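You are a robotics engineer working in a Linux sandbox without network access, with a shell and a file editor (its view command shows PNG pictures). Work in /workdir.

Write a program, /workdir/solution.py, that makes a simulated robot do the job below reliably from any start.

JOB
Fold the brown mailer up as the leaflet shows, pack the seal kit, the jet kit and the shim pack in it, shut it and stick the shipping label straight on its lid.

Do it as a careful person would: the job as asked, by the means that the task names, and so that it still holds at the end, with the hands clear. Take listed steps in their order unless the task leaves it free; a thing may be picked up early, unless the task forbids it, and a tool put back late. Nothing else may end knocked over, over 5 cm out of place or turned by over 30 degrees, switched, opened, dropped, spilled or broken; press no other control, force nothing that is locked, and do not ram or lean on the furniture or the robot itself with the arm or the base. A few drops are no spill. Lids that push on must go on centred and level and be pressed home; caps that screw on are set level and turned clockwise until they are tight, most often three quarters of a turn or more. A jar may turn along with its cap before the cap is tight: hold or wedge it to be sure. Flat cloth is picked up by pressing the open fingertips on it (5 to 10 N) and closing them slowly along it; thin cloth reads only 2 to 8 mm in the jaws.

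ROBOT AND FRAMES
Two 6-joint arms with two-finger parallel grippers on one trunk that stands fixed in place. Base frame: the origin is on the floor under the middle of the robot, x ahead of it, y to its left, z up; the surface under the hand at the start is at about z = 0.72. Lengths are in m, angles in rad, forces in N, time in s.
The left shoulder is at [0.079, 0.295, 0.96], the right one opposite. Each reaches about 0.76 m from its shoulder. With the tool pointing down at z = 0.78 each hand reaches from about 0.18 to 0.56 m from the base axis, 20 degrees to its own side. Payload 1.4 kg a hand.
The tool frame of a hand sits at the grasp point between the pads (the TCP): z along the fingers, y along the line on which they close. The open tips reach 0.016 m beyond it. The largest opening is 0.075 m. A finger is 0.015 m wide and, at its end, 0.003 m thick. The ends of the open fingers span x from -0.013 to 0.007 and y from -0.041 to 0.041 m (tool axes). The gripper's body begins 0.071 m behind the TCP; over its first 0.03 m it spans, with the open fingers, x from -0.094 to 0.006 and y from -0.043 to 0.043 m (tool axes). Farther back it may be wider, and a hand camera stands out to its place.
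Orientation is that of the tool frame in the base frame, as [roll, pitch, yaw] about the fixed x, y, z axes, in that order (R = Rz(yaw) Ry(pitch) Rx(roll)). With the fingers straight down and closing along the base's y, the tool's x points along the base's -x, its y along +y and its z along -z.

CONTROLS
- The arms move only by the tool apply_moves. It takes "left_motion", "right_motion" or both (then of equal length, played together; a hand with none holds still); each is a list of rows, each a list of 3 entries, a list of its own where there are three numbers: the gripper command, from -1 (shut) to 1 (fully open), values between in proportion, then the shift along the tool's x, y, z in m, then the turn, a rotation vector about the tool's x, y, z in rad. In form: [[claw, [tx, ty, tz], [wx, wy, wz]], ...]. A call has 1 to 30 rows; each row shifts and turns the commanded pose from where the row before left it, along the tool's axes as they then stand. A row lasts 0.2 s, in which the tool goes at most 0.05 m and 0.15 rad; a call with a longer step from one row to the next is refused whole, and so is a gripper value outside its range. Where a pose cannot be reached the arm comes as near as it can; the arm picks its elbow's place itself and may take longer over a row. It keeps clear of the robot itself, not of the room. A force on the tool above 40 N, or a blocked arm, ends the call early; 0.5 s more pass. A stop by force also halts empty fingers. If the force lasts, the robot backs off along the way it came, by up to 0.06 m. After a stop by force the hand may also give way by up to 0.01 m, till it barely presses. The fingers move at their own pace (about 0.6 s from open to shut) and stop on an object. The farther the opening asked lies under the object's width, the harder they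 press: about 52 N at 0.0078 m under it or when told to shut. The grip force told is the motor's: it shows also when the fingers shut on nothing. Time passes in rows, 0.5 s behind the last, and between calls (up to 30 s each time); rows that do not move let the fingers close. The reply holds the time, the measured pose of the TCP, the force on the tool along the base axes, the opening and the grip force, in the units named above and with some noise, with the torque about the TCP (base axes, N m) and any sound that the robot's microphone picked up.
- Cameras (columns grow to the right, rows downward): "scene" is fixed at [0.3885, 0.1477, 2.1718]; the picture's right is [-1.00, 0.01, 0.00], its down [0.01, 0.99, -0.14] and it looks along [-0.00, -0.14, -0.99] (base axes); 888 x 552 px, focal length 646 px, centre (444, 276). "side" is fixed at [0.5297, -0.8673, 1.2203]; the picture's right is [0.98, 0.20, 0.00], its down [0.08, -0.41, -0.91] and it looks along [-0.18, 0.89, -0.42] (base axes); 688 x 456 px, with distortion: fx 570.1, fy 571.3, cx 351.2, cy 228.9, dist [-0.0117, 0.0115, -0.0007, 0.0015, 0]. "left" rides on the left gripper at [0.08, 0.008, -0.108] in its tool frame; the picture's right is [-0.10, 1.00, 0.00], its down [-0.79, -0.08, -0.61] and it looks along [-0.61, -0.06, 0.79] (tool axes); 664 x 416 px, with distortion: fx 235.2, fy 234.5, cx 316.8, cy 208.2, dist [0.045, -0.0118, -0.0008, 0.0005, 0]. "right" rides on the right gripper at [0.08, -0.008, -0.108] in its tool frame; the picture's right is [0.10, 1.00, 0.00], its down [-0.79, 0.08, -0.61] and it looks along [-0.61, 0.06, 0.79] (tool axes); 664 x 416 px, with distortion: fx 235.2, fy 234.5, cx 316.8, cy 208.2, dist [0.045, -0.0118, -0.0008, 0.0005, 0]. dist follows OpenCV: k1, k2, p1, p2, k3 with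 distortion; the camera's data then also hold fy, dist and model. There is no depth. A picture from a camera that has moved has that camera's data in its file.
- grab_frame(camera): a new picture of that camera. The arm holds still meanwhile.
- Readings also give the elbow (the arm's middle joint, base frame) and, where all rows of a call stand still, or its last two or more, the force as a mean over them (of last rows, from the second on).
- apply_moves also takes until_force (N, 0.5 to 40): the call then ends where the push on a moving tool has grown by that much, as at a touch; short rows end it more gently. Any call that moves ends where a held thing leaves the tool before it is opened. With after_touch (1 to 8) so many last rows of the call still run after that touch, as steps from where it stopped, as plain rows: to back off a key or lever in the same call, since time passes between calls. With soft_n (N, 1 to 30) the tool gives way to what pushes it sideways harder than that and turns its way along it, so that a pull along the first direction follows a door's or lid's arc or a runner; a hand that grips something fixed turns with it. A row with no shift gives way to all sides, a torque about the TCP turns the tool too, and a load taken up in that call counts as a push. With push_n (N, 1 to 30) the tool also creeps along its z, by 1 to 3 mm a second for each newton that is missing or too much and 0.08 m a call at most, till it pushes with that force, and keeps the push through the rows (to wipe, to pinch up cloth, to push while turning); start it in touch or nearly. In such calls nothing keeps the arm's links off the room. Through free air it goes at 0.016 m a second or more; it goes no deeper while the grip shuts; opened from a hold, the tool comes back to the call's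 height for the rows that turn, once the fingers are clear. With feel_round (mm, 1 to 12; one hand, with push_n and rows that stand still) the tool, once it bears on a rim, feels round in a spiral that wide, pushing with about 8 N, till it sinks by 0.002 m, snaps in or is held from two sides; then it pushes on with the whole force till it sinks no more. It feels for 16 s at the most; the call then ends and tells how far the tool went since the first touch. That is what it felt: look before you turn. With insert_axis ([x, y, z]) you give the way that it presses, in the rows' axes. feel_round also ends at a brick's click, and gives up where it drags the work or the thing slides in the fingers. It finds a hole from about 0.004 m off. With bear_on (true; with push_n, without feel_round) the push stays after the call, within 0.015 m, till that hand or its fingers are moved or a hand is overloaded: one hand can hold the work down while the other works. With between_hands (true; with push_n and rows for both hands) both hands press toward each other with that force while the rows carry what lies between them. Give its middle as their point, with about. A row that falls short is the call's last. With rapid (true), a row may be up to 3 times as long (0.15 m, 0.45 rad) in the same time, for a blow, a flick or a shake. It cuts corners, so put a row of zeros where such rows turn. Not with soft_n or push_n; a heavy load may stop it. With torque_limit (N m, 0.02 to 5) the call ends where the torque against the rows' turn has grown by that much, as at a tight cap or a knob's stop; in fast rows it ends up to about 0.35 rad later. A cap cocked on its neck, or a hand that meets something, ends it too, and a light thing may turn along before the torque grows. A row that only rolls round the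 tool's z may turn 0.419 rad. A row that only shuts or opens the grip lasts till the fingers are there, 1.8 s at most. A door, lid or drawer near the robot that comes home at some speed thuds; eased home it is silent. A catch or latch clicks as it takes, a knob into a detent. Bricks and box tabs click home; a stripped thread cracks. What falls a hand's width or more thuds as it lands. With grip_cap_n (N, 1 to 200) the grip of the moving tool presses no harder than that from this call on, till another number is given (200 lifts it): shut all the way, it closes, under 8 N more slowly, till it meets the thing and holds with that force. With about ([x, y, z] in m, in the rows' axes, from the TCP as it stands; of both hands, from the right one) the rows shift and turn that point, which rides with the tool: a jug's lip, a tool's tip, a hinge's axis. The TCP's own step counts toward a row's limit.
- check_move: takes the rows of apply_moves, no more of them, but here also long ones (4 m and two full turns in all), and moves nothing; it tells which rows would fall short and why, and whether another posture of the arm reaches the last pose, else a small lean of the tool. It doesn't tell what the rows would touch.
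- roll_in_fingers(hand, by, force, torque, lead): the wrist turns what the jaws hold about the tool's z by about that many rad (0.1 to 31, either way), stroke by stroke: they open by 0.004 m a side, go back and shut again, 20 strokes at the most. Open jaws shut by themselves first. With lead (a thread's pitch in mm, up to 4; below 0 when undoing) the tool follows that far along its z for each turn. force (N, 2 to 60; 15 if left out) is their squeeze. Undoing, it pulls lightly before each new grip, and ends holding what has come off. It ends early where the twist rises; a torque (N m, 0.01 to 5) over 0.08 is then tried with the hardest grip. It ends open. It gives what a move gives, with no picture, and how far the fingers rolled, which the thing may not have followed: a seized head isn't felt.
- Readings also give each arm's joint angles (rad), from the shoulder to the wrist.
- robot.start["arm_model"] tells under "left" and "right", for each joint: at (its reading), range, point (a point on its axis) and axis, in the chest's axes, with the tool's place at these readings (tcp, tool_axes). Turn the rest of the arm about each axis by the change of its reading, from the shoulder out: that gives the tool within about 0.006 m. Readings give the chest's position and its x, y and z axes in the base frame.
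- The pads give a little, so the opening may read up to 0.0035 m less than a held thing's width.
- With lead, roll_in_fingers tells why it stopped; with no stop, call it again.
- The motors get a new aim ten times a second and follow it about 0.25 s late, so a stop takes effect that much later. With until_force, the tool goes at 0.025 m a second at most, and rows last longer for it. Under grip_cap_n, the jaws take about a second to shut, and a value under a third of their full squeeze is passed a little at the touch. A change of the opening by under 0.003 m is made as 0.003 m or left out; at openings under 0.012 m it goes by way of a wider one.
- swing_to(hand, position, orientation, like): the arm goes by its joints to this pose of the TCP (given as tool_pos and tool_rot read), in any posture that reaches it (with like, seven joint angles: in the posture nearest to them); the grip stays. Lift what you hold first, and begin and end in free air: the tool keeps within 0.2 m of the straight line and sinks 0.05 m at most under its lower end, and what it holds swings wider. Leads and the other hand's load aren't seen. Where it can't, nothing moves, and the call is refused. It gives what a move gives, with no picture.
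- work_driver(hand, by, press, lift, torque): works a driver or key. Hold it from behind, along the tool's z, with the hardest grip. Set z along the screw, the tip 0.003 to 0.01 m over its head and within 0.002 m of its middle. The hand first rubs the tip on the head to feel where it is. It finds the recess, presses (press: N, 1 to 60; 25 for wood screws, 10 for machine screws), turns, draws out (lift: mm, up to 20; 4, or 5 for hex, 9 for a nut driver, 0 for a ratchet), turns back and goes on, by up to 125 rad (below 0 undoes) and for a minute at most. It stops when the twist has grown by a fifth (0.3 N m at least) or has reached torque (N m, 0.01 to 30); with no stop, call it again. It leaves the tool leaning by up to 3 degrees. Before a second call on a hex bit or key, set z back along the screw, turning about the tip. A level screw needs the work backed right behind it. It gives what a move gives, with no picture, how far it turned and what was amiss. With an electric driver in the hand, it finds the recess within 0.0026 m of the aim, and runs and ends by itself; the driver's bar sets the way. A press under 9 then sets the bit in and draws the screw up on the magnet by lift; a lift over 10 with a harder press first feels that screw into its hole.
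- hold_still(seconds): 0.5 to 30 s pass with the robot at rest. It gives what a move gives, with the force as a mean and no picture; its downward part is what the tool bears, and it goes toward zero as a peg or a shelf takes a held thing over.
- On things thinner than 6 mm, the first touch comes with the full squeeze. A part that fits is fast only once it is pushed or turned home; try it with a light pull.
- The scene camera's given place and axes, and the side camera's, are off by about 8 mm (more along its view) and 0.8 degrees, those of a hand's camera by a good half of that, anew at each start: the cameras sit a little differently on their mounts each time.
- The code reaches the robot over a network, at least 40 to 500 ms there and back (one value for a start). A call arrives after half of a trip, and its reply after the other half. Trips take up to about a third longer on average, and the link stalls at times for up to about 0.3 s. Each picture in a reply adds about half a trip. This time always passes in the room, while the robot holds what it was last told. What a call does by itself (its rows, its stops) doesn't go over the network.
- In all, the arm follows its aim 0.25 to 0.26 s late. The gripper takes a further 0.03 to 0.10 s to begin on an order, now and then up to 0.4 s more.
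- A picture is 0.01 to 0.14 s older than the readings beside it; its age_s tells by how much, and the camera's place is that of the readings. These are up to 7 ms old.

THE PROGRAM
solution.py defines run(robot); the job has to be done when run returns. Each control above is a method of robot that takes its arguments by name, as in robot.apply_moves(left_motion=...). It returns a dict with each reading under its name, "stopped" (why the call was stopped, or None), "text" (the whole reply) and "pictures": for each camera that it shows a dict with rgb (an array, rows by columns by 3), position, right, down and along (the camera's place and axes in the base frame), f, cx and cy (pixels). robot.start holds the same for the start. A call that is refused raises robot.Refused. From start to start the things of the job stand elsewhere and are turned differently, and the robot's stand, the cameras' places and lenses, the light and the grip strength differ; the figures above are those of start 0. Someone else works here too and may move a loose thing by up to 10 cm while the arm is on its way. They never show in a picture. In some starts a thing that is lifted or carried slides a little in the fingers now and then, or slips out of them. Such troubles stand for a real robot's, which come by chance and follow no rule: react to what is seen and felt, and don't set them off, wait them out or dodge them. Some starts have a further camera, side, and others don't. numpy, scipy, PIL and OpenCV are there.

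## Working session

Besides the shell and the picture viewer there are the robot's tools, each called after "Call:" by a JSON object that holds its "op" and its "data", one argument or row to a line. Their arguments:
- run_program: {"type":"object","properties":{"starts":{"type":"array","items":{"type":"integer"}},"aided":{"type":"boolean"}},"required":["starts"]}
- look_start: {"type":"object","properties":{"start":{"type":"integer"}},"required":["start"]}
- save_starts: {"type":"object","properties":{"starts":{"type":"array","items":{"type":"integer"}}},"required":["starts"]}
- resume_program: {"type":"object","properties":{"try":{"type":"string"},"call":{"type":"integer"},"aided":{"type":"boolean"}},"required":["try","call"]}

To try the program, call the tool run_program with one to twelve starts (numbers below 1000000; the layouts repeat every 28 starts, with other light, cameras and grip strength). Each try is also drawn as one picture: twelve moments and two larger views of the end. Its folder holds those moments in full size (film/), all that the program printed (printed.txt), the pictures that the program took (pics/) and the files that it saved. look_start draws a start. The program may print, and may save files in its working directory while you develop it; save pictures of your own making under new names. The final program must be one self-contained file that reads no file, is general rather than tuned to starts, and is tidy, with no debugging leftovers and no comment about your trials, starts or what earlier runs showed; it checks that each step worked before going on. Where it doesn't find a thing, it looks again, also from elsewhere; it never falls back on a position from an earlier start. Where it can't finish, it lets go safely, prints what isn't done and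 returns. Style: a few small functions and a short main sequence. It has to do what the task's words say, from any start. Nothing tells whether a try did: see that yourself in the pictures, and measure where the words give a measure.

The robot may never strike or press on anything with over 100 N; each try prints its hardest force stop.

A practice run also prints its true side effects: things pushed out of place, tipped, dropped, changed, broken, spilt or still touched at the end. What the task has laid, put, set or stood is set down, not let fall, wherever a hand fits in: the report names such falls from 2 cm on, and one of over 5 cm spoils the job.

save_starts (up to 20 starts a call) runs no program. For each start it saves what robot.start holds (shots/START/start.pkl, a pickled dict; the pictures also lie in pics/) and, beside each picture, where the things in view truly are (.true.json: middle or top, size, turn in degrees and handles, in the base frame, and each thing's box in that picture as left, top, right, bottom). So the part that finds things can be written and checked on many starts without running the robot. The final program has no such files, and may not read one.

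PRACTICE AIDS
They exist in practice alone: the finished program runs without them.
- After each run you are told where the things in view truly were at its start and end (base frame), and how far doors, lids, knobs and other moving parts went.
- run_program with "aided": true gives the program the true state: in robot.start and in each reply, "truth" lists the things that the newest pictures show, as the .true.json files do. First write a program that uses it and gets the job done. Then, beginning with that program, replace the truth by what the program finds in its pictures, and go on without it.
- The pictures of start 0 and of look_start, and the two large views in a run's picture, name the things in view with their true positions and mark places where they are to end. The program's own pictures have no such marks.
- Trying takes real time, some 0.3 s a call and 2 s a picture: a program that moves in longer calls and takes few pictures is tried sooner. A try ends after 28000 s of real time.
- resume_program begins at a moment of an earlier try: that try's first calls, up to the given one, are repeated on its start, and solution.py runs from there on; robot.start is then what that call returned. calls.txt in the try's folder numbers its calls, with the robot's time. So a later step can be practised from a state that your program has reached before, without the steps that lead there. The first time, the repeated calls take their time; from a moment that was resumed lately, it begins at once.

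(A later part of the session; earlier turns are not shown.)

```bash
cd /workdir; cat src/g_fold.py
```

```text
# ---------------------------------------------------------------- folding

def press(bot, s, u, v, R, gap, force):
    """Hold the blank down with the fingertips."""
    bot.move(s, bot.rise(s, .12) + [at((u, v, .12), R, gap), at((u, v, .018), R, gap), at((u, v, .003), R, gap, pace=.01),
                                    at((u, v, .003), R, gap, force=-force * Z)])


def straddle(bot, s, hinge, out, length, lean, top, cap=12):
    """Raise a flap that lies flat: one finger bears on its crease, the other grips its edge, and the hand tips over."""
    gap, push = min(OPEN, length + .012), .012

    def outer(d, z, angle=7, **options):
        return at(hinge + out * d + Z * z, lean(angle), gap, out, **options)

    def inner(angle, **options):
        return at(hinge + out * (length - gap - push) + Z * .0027, lean(angle), gap, -out, **options)

    pushed = outer(length - push, -.001, force=-3 * Z - 2 * out, pace=.007)
    bot.move(s, bot.rise(s, .1) + [outer(length + .008, .08), outer(length + .008, .012),
                                   outer(length + .008, -.001, force=-3 * Z, pace=.008), pushed, pushed])
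    seated = inner(2, force=-19 * Z - 2 * out, rows=3)
    seated.contact *= .3
    try:
        bot.move(s, [seated, replace(seated, gap=gap - .005)], cap=cap)
        tipped = inner(-top, force=-19 * Z, grip=0)
        bot.move(s, [inner(-4, force=-19 * Z, grip=gap - .008), inner(-10, force=-19 * Z, grip=0), tipped, replace(tipped, rows=2)])
        bot.move(s, [inner(-top, force=-8 * Z, grip=OPEN, rows=2), inner(-top, grip=OPEN)], cap=200)
    except Upset:
        bot.move(s, [bot.here(s, gap=OPEN, rows=2)], cap=200)
    bot.move(s, [bot.here(s, .015 * Z), outer(length + .006, .06, 5, grip=OPEN)])


def bend_inner_wall(bot, s):
    name = HAND[s] + ' inner wall'

    def act():
        straddle(bot, s, np.array([s * .181, 0, 0]), s * U, .0695 * cos(bot.state[name] * .8),
                 lambda a: across(s, a, max(0, -a) * .3), 36)
        bot.state[name] += 11

    bot.until(lambda: bot.state[name] > 17, act, [angles(name, 0, 60)], f'the {name} does not lift', 5)


def fold_over(bot, s, hinge, out, length, lean):
    """Get a finger under a lifted ear, and sweep the ear right over and flat."""
    def finger(d, z, angle, gap=OPEN, **options):
        return at(hinge + out * d + Z * z, lean(angle), gap, out, **options)

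    def push(a):
        return 3.2 * (Z * cos(a) - out * sin(a))

    def arc(a, angle=10, gap=.038, share=1., **options):
        r = length - .022
        return finger(r * cos(a) + HALF * sin(a), HALF + r * sin(a) - HALF * cos(a), angle, gap, force=share * push(a), **options)

    bot.move(s, [finger(length + .008, .1, 25), finger(length + .008, .03, 25), finger(length + .006, .005, 30),
                 finger(length - .016, .006, 30, pace=.012, force=.5 * push(60)),
                 finger(length * cos(40) - .013, length * sin(40) - .018, 30, pace=.012, force=.8 * push(50)),
                 arc(60, 25, .05, pace=.012), arc(85, 15, pace=.015, rows=2)])
    bot.move(s, [arc(a) for a in (100, 115, 130)])
    bot.move(s, [arc(145), arc(160), arc(178, share=1.8, rows=4)])
    bot.move(s, [arc(165, share=.5, rows=2), arc(140, share=.3), finger(-.022, .1, 10, .038)])


def fold_back_ear(bot, s):
    name, hinge = HAND[s] + ' back ear', np.array([s * .1, .09, 0])

    def act():
        if bot.state[name] < 9:
            straddle(bot, s, hinge, s * U, .058, lambda a: across(s, a, max(0, -a) * .4), 40, 10)
            bot.state[name] += 12
        else:
            press(bot, -s, -s * .06, .06, along(-s, 22), OPEN, 20)
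            fold_over(bot, s, hinge, s * U, .058, lambda a: across(s, a, max(0, a - 5) * .8))
            bot.state[name] = 92

    bot.until(lambda: bot.state[name] > 72, act, [angles(name, 0, 130)], f'the {name} does not fold', 6)


def ear_grip(s, wall, front, gap=0, down=0, inward=0, **options):
    """The hand at a back ear, with the back wall at that angle."""
    tip = np.array([s * .099, .0615, HALF]) + .054 * (V * cos(wall + 45) + Z * sin(wall + 45))
    return at(tip, across(s, 0, front), gap, force=-down * Z - s * inward * U, **options)


def take_ear(bot, s, wall, front, aside=0):
    opened = ear_grip(s, wall, front, .06).shifted(s * aside * U)
    over = opened.shifted(.05 * Z - .01 * V, R=across(s, 0, front + 8))
    bot.move(s, bot.rise(s) + [over.shifted(.02 * Z), over, opened, replace(opened, rows=2), ear_grip(s, wall, front, rows=4)], cap=200)
    if not .001 < bot.width(s) < .006:
        raise Upset('missed the ear')


def turn_wall(s, start, end, front):
    return [ear_grip(s, a, front + a - start + 4 * min(1, (a - start) / 10), down=4) for a in np.linspace(start, end, 6)]


def leave_ear(bot, s):
    bot.move(s, [bot.here(s, gap=.03, rows=3), bot.here(s, (s * .01, -.03, .05), gap=.03)])


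def crease_back_wall(bot):
    """Stand the back wall up by its ears, hand over hand, so that it stays part of the way up."""
    def act():
        take_ear(bot, 1, bot.state['back wall'], 0)
        bot.move(1, turn_wall(1, bot.state['back wall'], 48, 0))
        bot.state['back wall'] = 46
        take_ear(bot, -1, 46, 4, .012)
        leave_ear(bot, 1)
        bot.move(-1, turn_wall(-1, 46, 90, 4))
        bot.move(1, bot.rise(1) + [at((.2, .02, .14), across(1, 15, 15), .06)])
        bot.move(-1, [ear_grip(-1, a, a - 42, down=4) for a in (80, 70, 60, 50)])
        leave_ear(bot, -1)
        bot.state['back wall'] = 39

    choices = [angles('back wall', 0, 70)] + [angles(side + ' back ear', 60, 120) for side in HAND.values()]
    bot.until(lambda: bot.state['back wall'] > 27, act, choices, 'the back wall does not rise')


def pinch(name, folds, u, v, toward, back, gap=0, z=0, **options):
    """The jaws about a panel at (u, v) of the flat blank; the fingers point toward, the hand's back points back."""
    R, t = panel_frames(folds)[name]
    return at(t + R @ [u, v, z], R @ np.c_[-back, np.cross(back, toward), toward], gap, **options)


def overfold_front_wall(bot):
    """Pinch the lifted front wall, turn it inwards and press it down on the base, so that it springs back to upright."""
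    def grip(a, gap=0, lag=0, shift=0, **options):
        way = pinch('front wall', {'front wall': a}, .03, -.1175, V * cos(15) - U * sin(15), -U * cos(15) - V * sin(15))
        return at(way.tip + shift * V, rx(lag) @ way.R, gap, -V * sin(a) - Z * cos(a), **options)

    def bear(a, lean, force, gap=.032, **options):
        return at(on_panel('front wall', {'front wall': a}, .03, -.1175, -HALF), rx(41 - lean) @ grip(131).R, gap, -V,
                  force=-force * Z + V * min(force, 10) * .4 * sin(a), **options)

    start = max(bot.state['front wall'], 58)
    if bot.state['front wall'] < 50:
        bot.move(1, bot.rise(1) + [at((.03, v, z), grip(58).R, .05, -V, pace=pace)
                                   for v, z, pace in ((-.15, .06, .035), (-.136, .013, .02), (-.118, .011, .008))])
        bot.move(1, [grip(a, lag=a - 58, rows=2) for a in (30, 45, 58)] + [grip(58, rows=2, force=-4 * Z)])
    else:
        opened = replace(grip(start), gap=.04)
        bot.move(1, bot.rise(1) + [opened.shifted(.05 * Z), opened, replace(opened, rows=3), grip(start, rows=4)])
    if not .001 < bot.width(1) < .007:
        raise Upset('missed the front wall')
    bot.move(1, [grip(a, force=-5 * Z) for a in np.linspace(start, 90, 4)[1:]])
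    pulled = grip(90, shift=max(.335, table_front(bot) + .085) - bot.state['x'], force=-2 * Z - 2 * V, pace=.02)
    bot.move(1, [pulled, replace(pulled, rows=2)])
    arm = bot.arms[1]
    x, y, _ = arm.tip(arm.read(bot.reply))[0] - rz(bot.state['yaw']) @ grip(90).tip
    bot.state.update({'x': x, 'y': y, 'front wall': 92, 'left front ear': -40, 'right front ear': -40})
    bot.move(1, [grip(a, force=-6 * Z) for a in (90, 100, 110, 120, 131, 131)])
    bot.move(1, [bear(133, 41, 8, .02, rows=2), bear(138, 28, 12), bear(141, 10, 14), bear(146, 8, 24, rows=2),
                 bear(150, 8, 32, rows=2), bear(152, 8, 32, rows=10)])
    for a in 160, 168:
        bot.move(1, [bear(a, 8, 30, rows=15)])
    bot.move(1, [bear(165, 8, 12, rows=2), bear(150, 8, 4), bear(130, 8, 2), bear(110, 5, 1), bear(92, 0, 0),
                 bear(88, 0, 0, .04), at((.03, -.0615, .13), bear(88, 0, 0).R, .04)])


def fold_front_wall(bot):
    def act():
        if bot.state['front wall'] > 16:
            return overfold_front_wall(bot)
        bring_blank(bot, max(.42, table_front(bot) + .17), .028)
        straddle(bot, 1, np.array([.04, -.0615, 0]), -V, .071 - bot.state['front wall'] / 4000,
                 lambda a: along(1, max(0, -a) * .45, a), 38)
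        bot.state['front wall'] += 11

    choices = [angles('front wall', 0, 120), [{side + ' front ear': a for side in HAND.values()} for a in range(-70, 11, 10)]]
    bot.until(lambda: bot.state['front wall'] > 87, act, choices, 'the front wall does not stay up', 7)


def fold_front_ear(bot, s):
    name = HAND[s] + ' front ear'

    def grip(a, gap=0, depth=.018, r=.038, **options):
        return pinch(name, {'front wall': 87, name: a}, s * (.1 + r), depth - .13, V, s * U, gap, **options)

    def act():
        press(bot, -s, -s * .155, 0, across(-s, 0, 10), .03, 12)
        start = max(bot.state[name], 24)
        if bot.state[name] < 0:
            bot.move(s, [grip(20, OPEN, -.06, .008, z=-.028), grip(20, OPEN, r=.008, z=-.028)])
            bot.move(s, [grip(20, .06, z=-.004), grip(24, rows=4)])
        else:
            bot.move(s, [grip(start, .06, -.06), grip(start, .06), grip(start, .06, rows=3), grip(start, rows=4)])
        if not .001 < bot.width(s) < .007:
            raise Upset('missed the ear')
        bot.move(s, [grip(a, force=-1.5 * Z) for a in np.linspace(start, 165, 11)] + [grip(165, rows=8)])
        bot.move(s, [grip(a) for a in np.linspace(165, 95, 5)] + [grip(95, .03, rows=3), grip(95, .03, -.05)])
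        bot.state[name] = 91

    bot.until(lambda: bot.state[name] > 78, act, [angles(name, -70, 125), angles('front wall', 75, 100)], f'the {name} does not fold')


def side_folds(s, outer, top, inner):
    return {f'{HAND[s]} {name}': a for name, a in (('outer wall', outer), ('wall top', top), ('inner wall', inner))}


def roll_finger(s, outer, bend, lean, gap, r=.038, normal=3, tangent=0):
    """The inner finger on the inner wall's outside, r from its crease, while the side is rolled up."""
    top, slope, share = np.interp(bend, [0, 55, 140, 180], [0, 14, 95, 90]), outer + bend, np.clip((outer - 15) / 60, 0, 1)
    tip = on_panel(HAND[s] + ' inner wall', side_folds(s, outer, top, bend - top), s * (.181 + r), -.015 + .023 * share, -HALF)
    force = normal * (Z * cos(slope) - s * U * sin(slope)) + tangent * (Z * sin(slope) + s * U * cos(slope))
    return at(tip + s * U * .003 * np.clip((180 - slope) / 60, 0, 1), across(s, lean, 25 + 14 * share), gap, -s * U,
              force=force, pace=.014)


def roll_side(bot, s, holder, anchor):
    """Scoop the side up and roll its inner wall over the ears. holder(wall, push) gives the other hand's waypoint."""
    def scoop(u, z, **options):
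        return at((s * u, -.015, z), across(s, 42, 25), 0, **options)

    inward = -s * U
    bot.go({s: [scoop(.2635, .1), scoop(.2655, .014), scoop(.2635, .006, rows=2), scoop(.2385, .006, pace=.012),
                scoop(.2215, .018, pace=.01, force=1.5 * Z + 2 * inward), scoop(.2035, .03, pace=.012, force=2 * Z + 2 * inward)],
            -s: [holder(85, 0)] * 3 + [holder(85, 2)]}, {-s: anchor})
    for wall, push, stages in [
            (85, 3, [(15, 45, 38, 0), (25, 42, 34, 0), (35, 42, 30, 0), (50, 42, 25, 0, .034), (65, 40, 20, 0, .03), (78, 42, 15, .03, .026)]),
            (86, 4, [(88, 55, 10, .05, .026, 4), (90, 75, 8, .06, .028, 5, 1)]),
            (88, 4, [(90, 95, 6, .065, .034, 5, 1), (90, 115, 4, .065, .042, 5, 1)]),
            (89, 0, [(90, 130, 2, .06, .046, 4), (90, 145, 0, .05, .05, 4)]),
            (89, 0, [(90, 160, -2, .035, .052, 3), (90, 172, -4, .02, .052, 1)])]:
        bot.go({s: [roll_finger(s, *stage) for stage in stages], -s: [holder(wall, push)]}, {-s: anchor})
    bot.state.update({**side_folds(s, 90, 85, 95), 'back wall': 90, 'front wall': 90})


def latch_side(bot, s):
    """Squeeze the double wall to bring its tabs over their slots, and press it down with the palm till they click."""
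    def clamp(gap, force=0, z=.015, v=.014, rows=1):
        return at((s * .102, v, z), across(s, -4, 40), gap, force=-force * Z, palm=.08, rows=rows)

    bot.move(s, [clamp(.02, 0, .02, rows=2), clamp(0, 0, .02, rows=6)], cap=25)
    bot.move(s, [clamp(.014, 0, .02, rows=3), clamp(.014, rows=2), clamp(.014, 10, rows=3)])
    for force, gap in [(force, gap) for force in (16, 20, 24, 27) for gap in (0, .014)]:
        if 'click' in bot.reply['text']:
            break
        bot.move(s, [clamp(.014 - gap, force), clamp(gap, force, rows=6)], cap=28)
    bot.move(s, [clamp(bot.arms[s].gap, rows=3), clamp(.03, rows=3), clamp(.03, 0, .1, -.02)], cap=200)


def side_choices(s):
    return [[side_folds(s, *folds) for folds in [(90, 85, 95), (0, 0, 20), (15, 5, 30), (35, 20, 45), (50, 40, 60), (70, 55, 80)]],
            angles('back wall', 30, 95)]


def side_stands(bot, s):
    return bot.state[HAND[s] + ' outer wall'] > 80 and bot.state['back wall'] > 80


def fold_left_side(bot):
    """The right hand holds the back wall up by its right ear while the left hand rolls the left side."""
    def act():
        anchor, start = bot.pose, bot.state['back wall']
        take_ear(bot, 1, start, start - 41)
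        bot.move(1, turn_wall(1, start, 82, start - 41))
        bot.state['back wall'] = 83
        bot.look(angles('back wall', 70, 95), sides=(-1,))
        roll_side(bot, -1, lambda wall, push: ear_grip(1, wall, wall - 38, down=4, inward=push, rows=3), anchor)
        latch_side(bot, -1)
        bot.move(1, [ear_grip(1, 89, 51, .03, rows=3), ear_grip(1, 89, 51, .03).shifted((0, -.03, .08))], anchor)

    bot.until(lambda: side_stands(bot, -1), act, side_choices(-1), 'the left side does not lock', 2)


def wall_grip(gap=0, z=.035, **options):
    return at((-.101, .005, z), across(-1, -3, 32), gap, **options)


def take_wall(bot):
    bot.move(-1, bot.rise(-1) + [wall_grip(.04, .11), wall_grip(.04), wall_grip(.04, rows=2), wall_grip(rows=5)], cap=10)
    if not .005 < bot.width(-1) < .016:
        raise Upset('missed the side wall')


def carry_box(bot, target):
    """Slide the box, which the left hand holds by its side wall."""
    poses = path(bot.pose, target, 3)
    if not near(poses[0], target, .008, 2):
        ways = [wall_grip(force=-1.5 * Z, pace=.012, rows=2).seen_from(pose) for pose in [*poses, poses[-1]]]
        bot.state.update(zip(POSE_SPREAD, poses[-1]))
        bot.move(-1, [way.shifted(-TABLE * Z) for way in ways], WORLD)


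def leave_wall(bot, pose=None):
    bot.move(-1, [wall_grip(rows=2), wall_grip(.04, rows=3), wall_grip(.04, .11)], pose, cap=200)


def fold_right_side(bot):
    """The left hand holds the finished side, clear of the feeder, while the right hand rolls the right side."""
    def act():
        take_wall(bot)
        carry_box(bot, np.array([.405, max(bot.line, feeder_side(bot.things['label']) + .39), SQUARE]))
        anchor = bot.pose
        bot.move(-1, [wall_grip(force=-8 * Z)])
        bot.look(sides=(1,))
        roll_side(bot, 1, lambda wall, push: wall_grip(force=-8 * Z + .6 * push * U, rows=3), anchor)
        latch_side(bot, 1)
        leave_wall(bot, anchor)

    bot.until(lambda: side_stands(bot, 1), act, side_choices(1), 'the right side does not lock', 2)


def bring_box(bot):
    """Stand the box where both hands reach it well and the board can go back beside it."""
    x, y = rim_of(BOARD[0], bot.things['board'] if bot.board_home is None else bot.board_home)
    target = np.array([.418, np.clip((y + np.maximum(x - .49, 0) * 5).min() - .135, -.09, 0), SQUARE])

    def act():
        take_wall(bot)
        carry_box(bot, target)
        leave_wall(bot)

    bot.until(lambda: near(bot.pose, target, .012, 4), act, [angles('lid', -20, 20)], 'the box does not move')
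```

```bash
cd /workdir; cat src/h_finish.py
```

```text
# ---------------------------------------------------------------- packing, shutting, labelling

SLOTS = {'seal kit': .054, 'jet kit': -.055, 'shim pack': 0}
GATE = (-.25, -.02, .12)                    # the way to and from the box leads round its left wing


def kit_grip(bot, kit):
    """How the left hand is to stand at this kit, in the kit's frame."""
    pose = bot.things[kit]
    ray = pose[:2] - shoulder(-1)
    bearing = np.degrees(np.arctan2(ray[1], ray[0])) - pose[2]
    direction = bearing - 10 + wrap(10 - bearing, 180)
    for tilt in 0, 8, 16, 24:
        for way in direction, direction + 180:
            R = heading(way, 32, tilt * np.sign(wrap(bearing - way)))
            if bot.can(-1, [at((0, 0, .12), R), at(rz(bearing) @ (.012, 0, .015), R)], pose):
                return R
    raise GiveUp(f'the {kit} is out of reach')


def fetch_kit(bot, kit):
    """Pick the kit up; gives the hand's waypoint at it."""
    gap = KITS[kit][1] + .022
    bot.move(-1, bot.rise(-1, .12) + [at(GATE, across(1, 0, 32), gap)])
    R = kit_grip(bot, kit)
    bot.move(-1, [at((0, 0, .115), R, gap), at((0, 0, .115), R, gap, rows=2)], bot.things[kit])
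    on_board = cv2.pointPolygonTest(place(BOARD[0], bot.things['board'])[:, :2].astype(np.float32), bot.things[kit][:2], False) > 0
    seen = find_kit(bot.view(-1), kit, bot.things[kit], .03, PLANK * on_board)
    if seen is None or np.linalg.norm(seen[:2] - bot.things[kit][:2]) > .025:
        raise Upset(f'the {kit} is not where it was')
    bot.things[kit] = np.array([*seen[:2], bot.things[kit][2] + wrap(seen[2] - bot.things[kit][2], 180)])
    down = at((0, 0, PLANK * on_board + .004), R, gap, pace=.01)
    bot.move(-1, [down.shifted(.03 * Z, pace=.02), down.shifted(.03 * Z, rows=2), down, replace(down, rows=3),
                  replace(down, gap=0, rows=6)], bot.things[kit], cap=15)
    if abs(bot.width(-1) - KITS[kit][1]) > .008:
        raise Upset(f'missed the {kit}')
    return down


def stow_kit(bot, kit, down):
    u, gap = SLOTS[kit], KITS[kit][1] + .007
    R, z = across(1, -12 * np.sign(u), 32), .012 if u else .016
    bot.move(-1, [down.shifted(.03 * Z, gap=0, pace=.015), down.shifted(.1 * Z, gap=0, pace=.035)], bot.things[kit])
    bot.move(-1, [at(GATE, R, 0), at((u, -.003, .105), R, 0), at((u, -.003, .105), R, 0, rows=2)])
    bot.move(-1, [at((u, -.003, .035), R, 0, pace=.02), at((u, -.003, z), R, 0, pace=.008), at((u, -.003, z), R, 0, rows=2),
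                  at((u, -.003, z), R, gap, rows=4)])
    bot.move(-1, [at((u, -.003, .04), R, gap, pace=.015), at((u, -.003, .11), R, gap), at((-.17, -.003, .12), R, gap)], cap=200)


def packed(bot, kit):
    """Whether the kit, as last seen, lies in the box."""
    u, v, _ = rz(-bot.state['yaw']) @ (bot.things[kit] - bot.pose)
    return abs(u) < .085 and abs(v) < .045


def pack(bot):
    survey(bot, *KITS)
    for kit in KITS:
        def act():
            try:
                stow_kit(bot, kit, fetch_kit(bot, kit))
            except Upset:
                if abs(bot.width(-1) - KITS[kit][1]) < .008 and not bot.arms[-1].gap:
                    bot.move(-1, [bot.here(-1, (0, 0, .02 - bot.here(-1).tip[2]), pace=.01)])
                bot.back_off()
            survey(bot, *KITS)

        bot.until(lambda: packed(bot, kit), act, [], f'the {kit} does not go in', 4)


def tuck_grip(bot, s, angle=0, gap=0, r=.046, u=.03, **options):
    return pinch('tuck', {**bot.state, 'back wall': 90, 'tuck': angle}, s * u, .2515 + r,
                 -V * cos(40) - s * U * sin(40), V * sin(40) - s * U * cos(40), gap, **options)


def take_tuck(bot, s):
    """Hold the upright lid by its tuck flap, and press the box down by it."""
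    opened = tuck_grip(bot, s, 0, .045)
    bot.move(s, bot.rise(s, .16) + [at((s * .16, 0, .26), opened.R, .045), tuck_grip(bot, s, 0, .045, .085, .06), replace(opened, rows=4),
                                    replace(opened, rows=2), tuck_grip(bot, s, rows=4), tuck_grip(bot, s, force=-8 * Z)], cap=200)
    if not .001 < bot.width(s) < .007:
        raise Upset('missed the tuck flap')


def leave_tuck(bot, s):
    bot.move(s, [tuck_grip(bot, s, rows=2), tuck_grip(bot, s, 0, .045, rows=3), tuck_grip(bot, s, 0, .045, .085, .07),
                 at((s * .2, 0, .24), along(s, 50), .05)])


def fold_wing(bot, s):
    """Sweep the wing forward with one finger, then squeeze it against the lid so that it stays folded."""
    name = HAND[s] + ' wing'

    def finger(u, v, gap=.052, z=.142, **options):
        return at((s * u, v, z), along(s, 57), gap, -V, **options)

    def arc(a):
        return finger(.0915 + .046 * cos(a) + .003 * sin(a), .0615 - .046 * sin(a) + .005 * cos(a),
                      force=-3 * (V * cos(a) + s * U * sin(a)), pace=.012)

    def squeeze(gap, u=.055, **options):
        return finger(u, np.interp(gap, [.04, .052, OPEN], [.063, .0675, .072]) - gap, gap, **options)

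    def act():
        take_tuck(bot, -s)
        bot.move(s, [finger(.18, 0, z=.19), finger(.18, .078, z=.175), finger(.14, .078)])
        bot.move(s, [arc(a) for a in (0, 20, 40, 60, 75, 90)])
        bot.move(s, [finger(.055, .0155, force=-3 * s * U, pace=.012), finger(.055, .0155, force=-3 * s * U)])
        bot.move(s, [squeeze(gap) for gap in np.linspace(.047, .027, 5)] + [squeeze(.027, rows=8)])
        bot.move(s, [squeeze(gap) for gap in (.037, .047, .06, OPEN, OPEN)] + [squeeze(OPEN, .1, pace=.015), squeeze(OPEN, .17)])
        bot.state[name] = 84
        leave_tuck(bot, -s)

    bot.until(lambda: bot.state[name] > 70, act, [angles(name, 0, 110), angles('lid', -20, 20)], f'the {name} does not fold')


def shut_lid(bot):
    """The right hand bends the tuck flap and leads it in behind the front wall; the left hand presses the lid down."""
    def guide(lid, tuck, lean=45, gap=.03, share=1., r=.046, **options):
        normal = .23 / r * share
        tangent, a = (.24 - normal * (.119 * cos(tuck) + r)) / (.119 * sin(tuck)), lid + tuck
        return at(on_panel('tuck', {'back wall': 90, 'lid': lid, 'tuck': tuck}, 0, .2515 + r, -HALF), along(1, 20, lean), gap, V,
                  force=normal * (-V * cos(a) - Z * sin(a)) + tangent * (Z * cos(a) - V * sin(a)), **options)

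    def bear(lid, force=0, height=0, **options):
        return at(on_panel('lid', {'back wall': 90, 'lid': lid}, -.025, .1666, -HALF) + height * Z, along(-1, 45, -8), 0,
                  force=-force * (Z + .3 * V * cos(lid)), **options)

    def act():
        take_tuck(bot, 1)
        bot.move(1, [tuck_grip(bot, 1, a, force=-4 * Z) for a in np.linspace(0, 75, 6)])
        bot.move(1, [guide(2, 80, 72, .016, rows=2), guide(5, 92, 58), guide(15, 95, 48)])
        bot.go({1: [guide(30, 92, share=.8, pace=.012)] + [guide(45, 88, share=.65, pace=.012)] * 2,
                -1: [bear(45, rows=3).shifted((-.12, .02, .08))]})
        bot.move(-1, [bear(45, 0, .04), bear(45, 0, .008, pace=.015), bear(48, 4, pace=.006)])
        bot.go({1: [guide(47, 100, pace=.008), guide(49, 114, pace=.008), guide(49, 114)], -1: [bear(48, 4), bear(49, 6)]})
        bot.go({1: [guide(58, 113, rows=3), guide(68, 110, rows=3)], -1: [bear(58, 8, rows=3), bear(68, 9, rows=3)]})
        bot.go({1: [bot.here(1, (0, -.015, .01), rows=2), bot.here(1, (.02, -.03, .08), rows=3)],
                -1: [bear(75, 12, rows=2), bear(90, 16, rows=6)]})
        bot.move(-1, [bear(90, rows=2), bear(90, 0, .08)])
        bot.state.update({'lid': 90, 'tuck': 90, 'left wing': 90, 'right wing': 90})

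    choices = [[{'lid': lid, 'tuck': tuck} for lid in range(0, 91, 10) for tuck in (0, 30, 60, 90)]]
    bot.until(lambda: bot.state['lid'] > 84, act, choices, 'the lid does not stay shut', 1)


LID_TOP, LABEL_SPOT = .0725, np.array([.02, 0, 90])     # the label's pose on the lid, as the leaflet shows it


def label_grip(x, z, gap, pitch, **options):
    return at((x, 0, z), level(pitch), gap, **options)


def peel_label(bot):
    """Pinch the label where it stands out from the feeder, and lift it off. Gives the fingers' pitch against it."""
    over = at((-.02, 0, FEEDER_TOP + .09), heading(0, 22), .03)
    for tries_left in 1, 0:
        bot.move(1, bot.rise(1, .17, bot.things['label']) + [over, replace(over, rows=2)], bot.things['label'])
        seen = find_label(bot.view(1), bot.things['label'], .03)
        if seen is not None:
            break
        if not tries_left:
            raise GiveUp('the label is not to be seen')
        survey(bot, 'label')

    def ways(pitch):
        return [label_grip(x, FEEDER_TOP + z, gap, pitch, **options) for x, z, gap, options in [
            (-.07, .09, .03, {}), (-.07, .02, .03, {}), (-.033, 0, .03, {'pace': .012}), (-.033, 0, .03, {'rows': 3}),
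            (-.033, 0, 0, {'rows': 4}), (-.04, .015, 0, {'pace': .005}), (-.06, .08, 0, {})]]

    pitch = next((pitch for pitch in (25, 32, 40, 48) if bot.can(1, ways(pitch), seen)), None)
    if pitch is None:
        raise GiveUp('the label is out of reach')
    bot.move(1, ways(pitch), seen, cap=200)
    return pitch


def on_lid(bot):
    return np.array([*place((*LABEL_SPOT[:2], 0), bot.pose)[:2], bot.state['yaw'] + LABEL_SPOT[2]])


def aim_label(bot, pitch):
    """Hold the label over the lid and see how it sits in the fingers. Gives the pose to lead the hand by."""
    target = on_lid(bot)
    bot.move(1, [label_grip(-.033, LID_TOP + .08, 0, pitch), label_grip(-.033, LID_TOP + .05, 0, pitch),
                 label_grip(-.033, LID_TOP + .05, 0, pitch, rows=3)], target)
    seen = find_label(bot.view(), target, .03, LID_TOP + .042)
    if seen is None:
        raise Upset('the label is not in the hand')
    twist = wrap(target[2] - seen[2], 180)
    return np.array([*(target + rz(twist) @ (target - seen))[:2], target[2] + twist])


def dab(v, z=0, force=0, u=0, **options):
    return at((LABEL_SPOT[0] + u, v, LID_TOP + z), along(-1, 35, 0, 45), 0, force=-force * Z, **options)


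def wipe(v, z=0, force=0, drag=0, **options):
    return at((LABEL_SPOT[0], v, LID_TOP + z), along(1, 25, 0, 45), 0, force=-force * Z - drag * V, **options)


def stick_label(bot):
    """The right hand lays the label on; the left presses it down and holds it while the right slides out and wipes."""
    pitch = max(peel_label(bot) + 11, 36)
    pose = aim_label(bot, pitch)
    bot.move(1, [label_grip(-.026, LID_TOP + .045, 0, pitch), label_grip(-.03, LID_TOP + .025, 0, pitch, pace=.008),
                 label_grip(-.033, LID_TOP + .004, 0, pitch, pace=.006), label_grip(-.033, LID_TOP + .004, 0, pitch, rows=3)], pose)
    bot.move(-1, [dab(.035, .06), dab(.035, .015), dab(.035, pace=.008), dab(.035, 0, 8, rows=3), dab(.035, .01, rows=2),
                  dab(.018, .01), dab(.018, rows=2), dab(.018, 0, 8, rows=3), dab(.018, .01, rows=2),
                  dab(0, .01), dab(0, rows=2), dab(0, 0, 14, rows=3)])
    z = LID_TOP + .006
    bot.move(1, [label_grip(-.033, z, .01, pitch, rows=3), label_grip(-.055, z, .01, pitch + 4, pace=.005),
                 label_grip(-.055, z, .01, pitch + 4, rows=3)], pose)
    bot.move(1, [label_grip(-.07, z, .01, pitch + 14, pace=.01), label_grip(-.07, z + .045, .01, pitch + 14)], pose)
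    bot.move(-1, [dab(0, rows=3), dab(0, .02, pace=.01), dab(0, .05, u=-.08), dab(0, .012, u=-.08), dab(0, u=-.08, pace=.008),
                  dab(0, 0, 15, u=-.08)])
    bot.move(1, [wipe(0, .06), wipe(.035, .015), wipe(.035, pace=.008), wipe(.035, 0, 6), wipe(-.041, 0, 6, 5, pace=.008),
                 wipe(-.041, 0, 6, 5, rows=2), wipe(-.041, rows=2), wipe(-.041, .06)])
    bot.move(-1, [dab(0, u=-.08, rows=3), dab(0, .08, u=-.15)])
    bot.look(angles('lid', 60, 95))
    seen = find_label(bot.view(), on_lid(bot), .05, LID_TOP)
    if seen is None or not near(np.array([*seen[:2], on_lid(bot)[2] + wrap(seen[2] - on_lid(bot)[2], 180)]), on_lid(bot), .015, 8):
        raise GiveUp('the label does not lie straight on the lid')


# ---------------------------------------------------------------- the job

def both_sides(step):
    return lambda bot: [step(bot, s) for s in HAND]


STEPS = [
    ('find the things', size_up),
    ('slide the board out of the way', park_board),
    ('lay the blank square', lambda bot: bring_blank(bot, np.clip(table_front(bot) + .14, .305, .37))),
    ('crease the inner walls', both_sides(bend_inner_wall)),
    ('fold the back ears', both_sides(fold_back_ear)),
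    ('crease the back wall', crease_back_wall),
    ('fold the front wall', fold_front_wall),
    ('fold the front ears', both_sides(fold_front_ear)),
    ('square the blank again', lambda bot: bring_blank(bot, .405)),
    ('roll the left side', fold_left_side),
    ('roll the right side', fold_right_side),
    ('stand the box ready', bring_box),
    ('pack the kits', pack),
    ('fold the wings', both_sides(fold_wing)),
    ('shut the lid', shut_lid),
    ('stick the label on', stick_label),
    ('put the board back', put_board_back)]


def run(robot):
    bot = Bot(robot)
    for i, (_, step) in enumerate(STEPS):
        try:
            step(bot)
        except (GiveUp, Upset, robot.Refused) as reason:
            bot.back_off()
            print(f'Stopped: {reason}. Not done:', '; '.join(name for name, _ in STEPS[i:]))
            return
```

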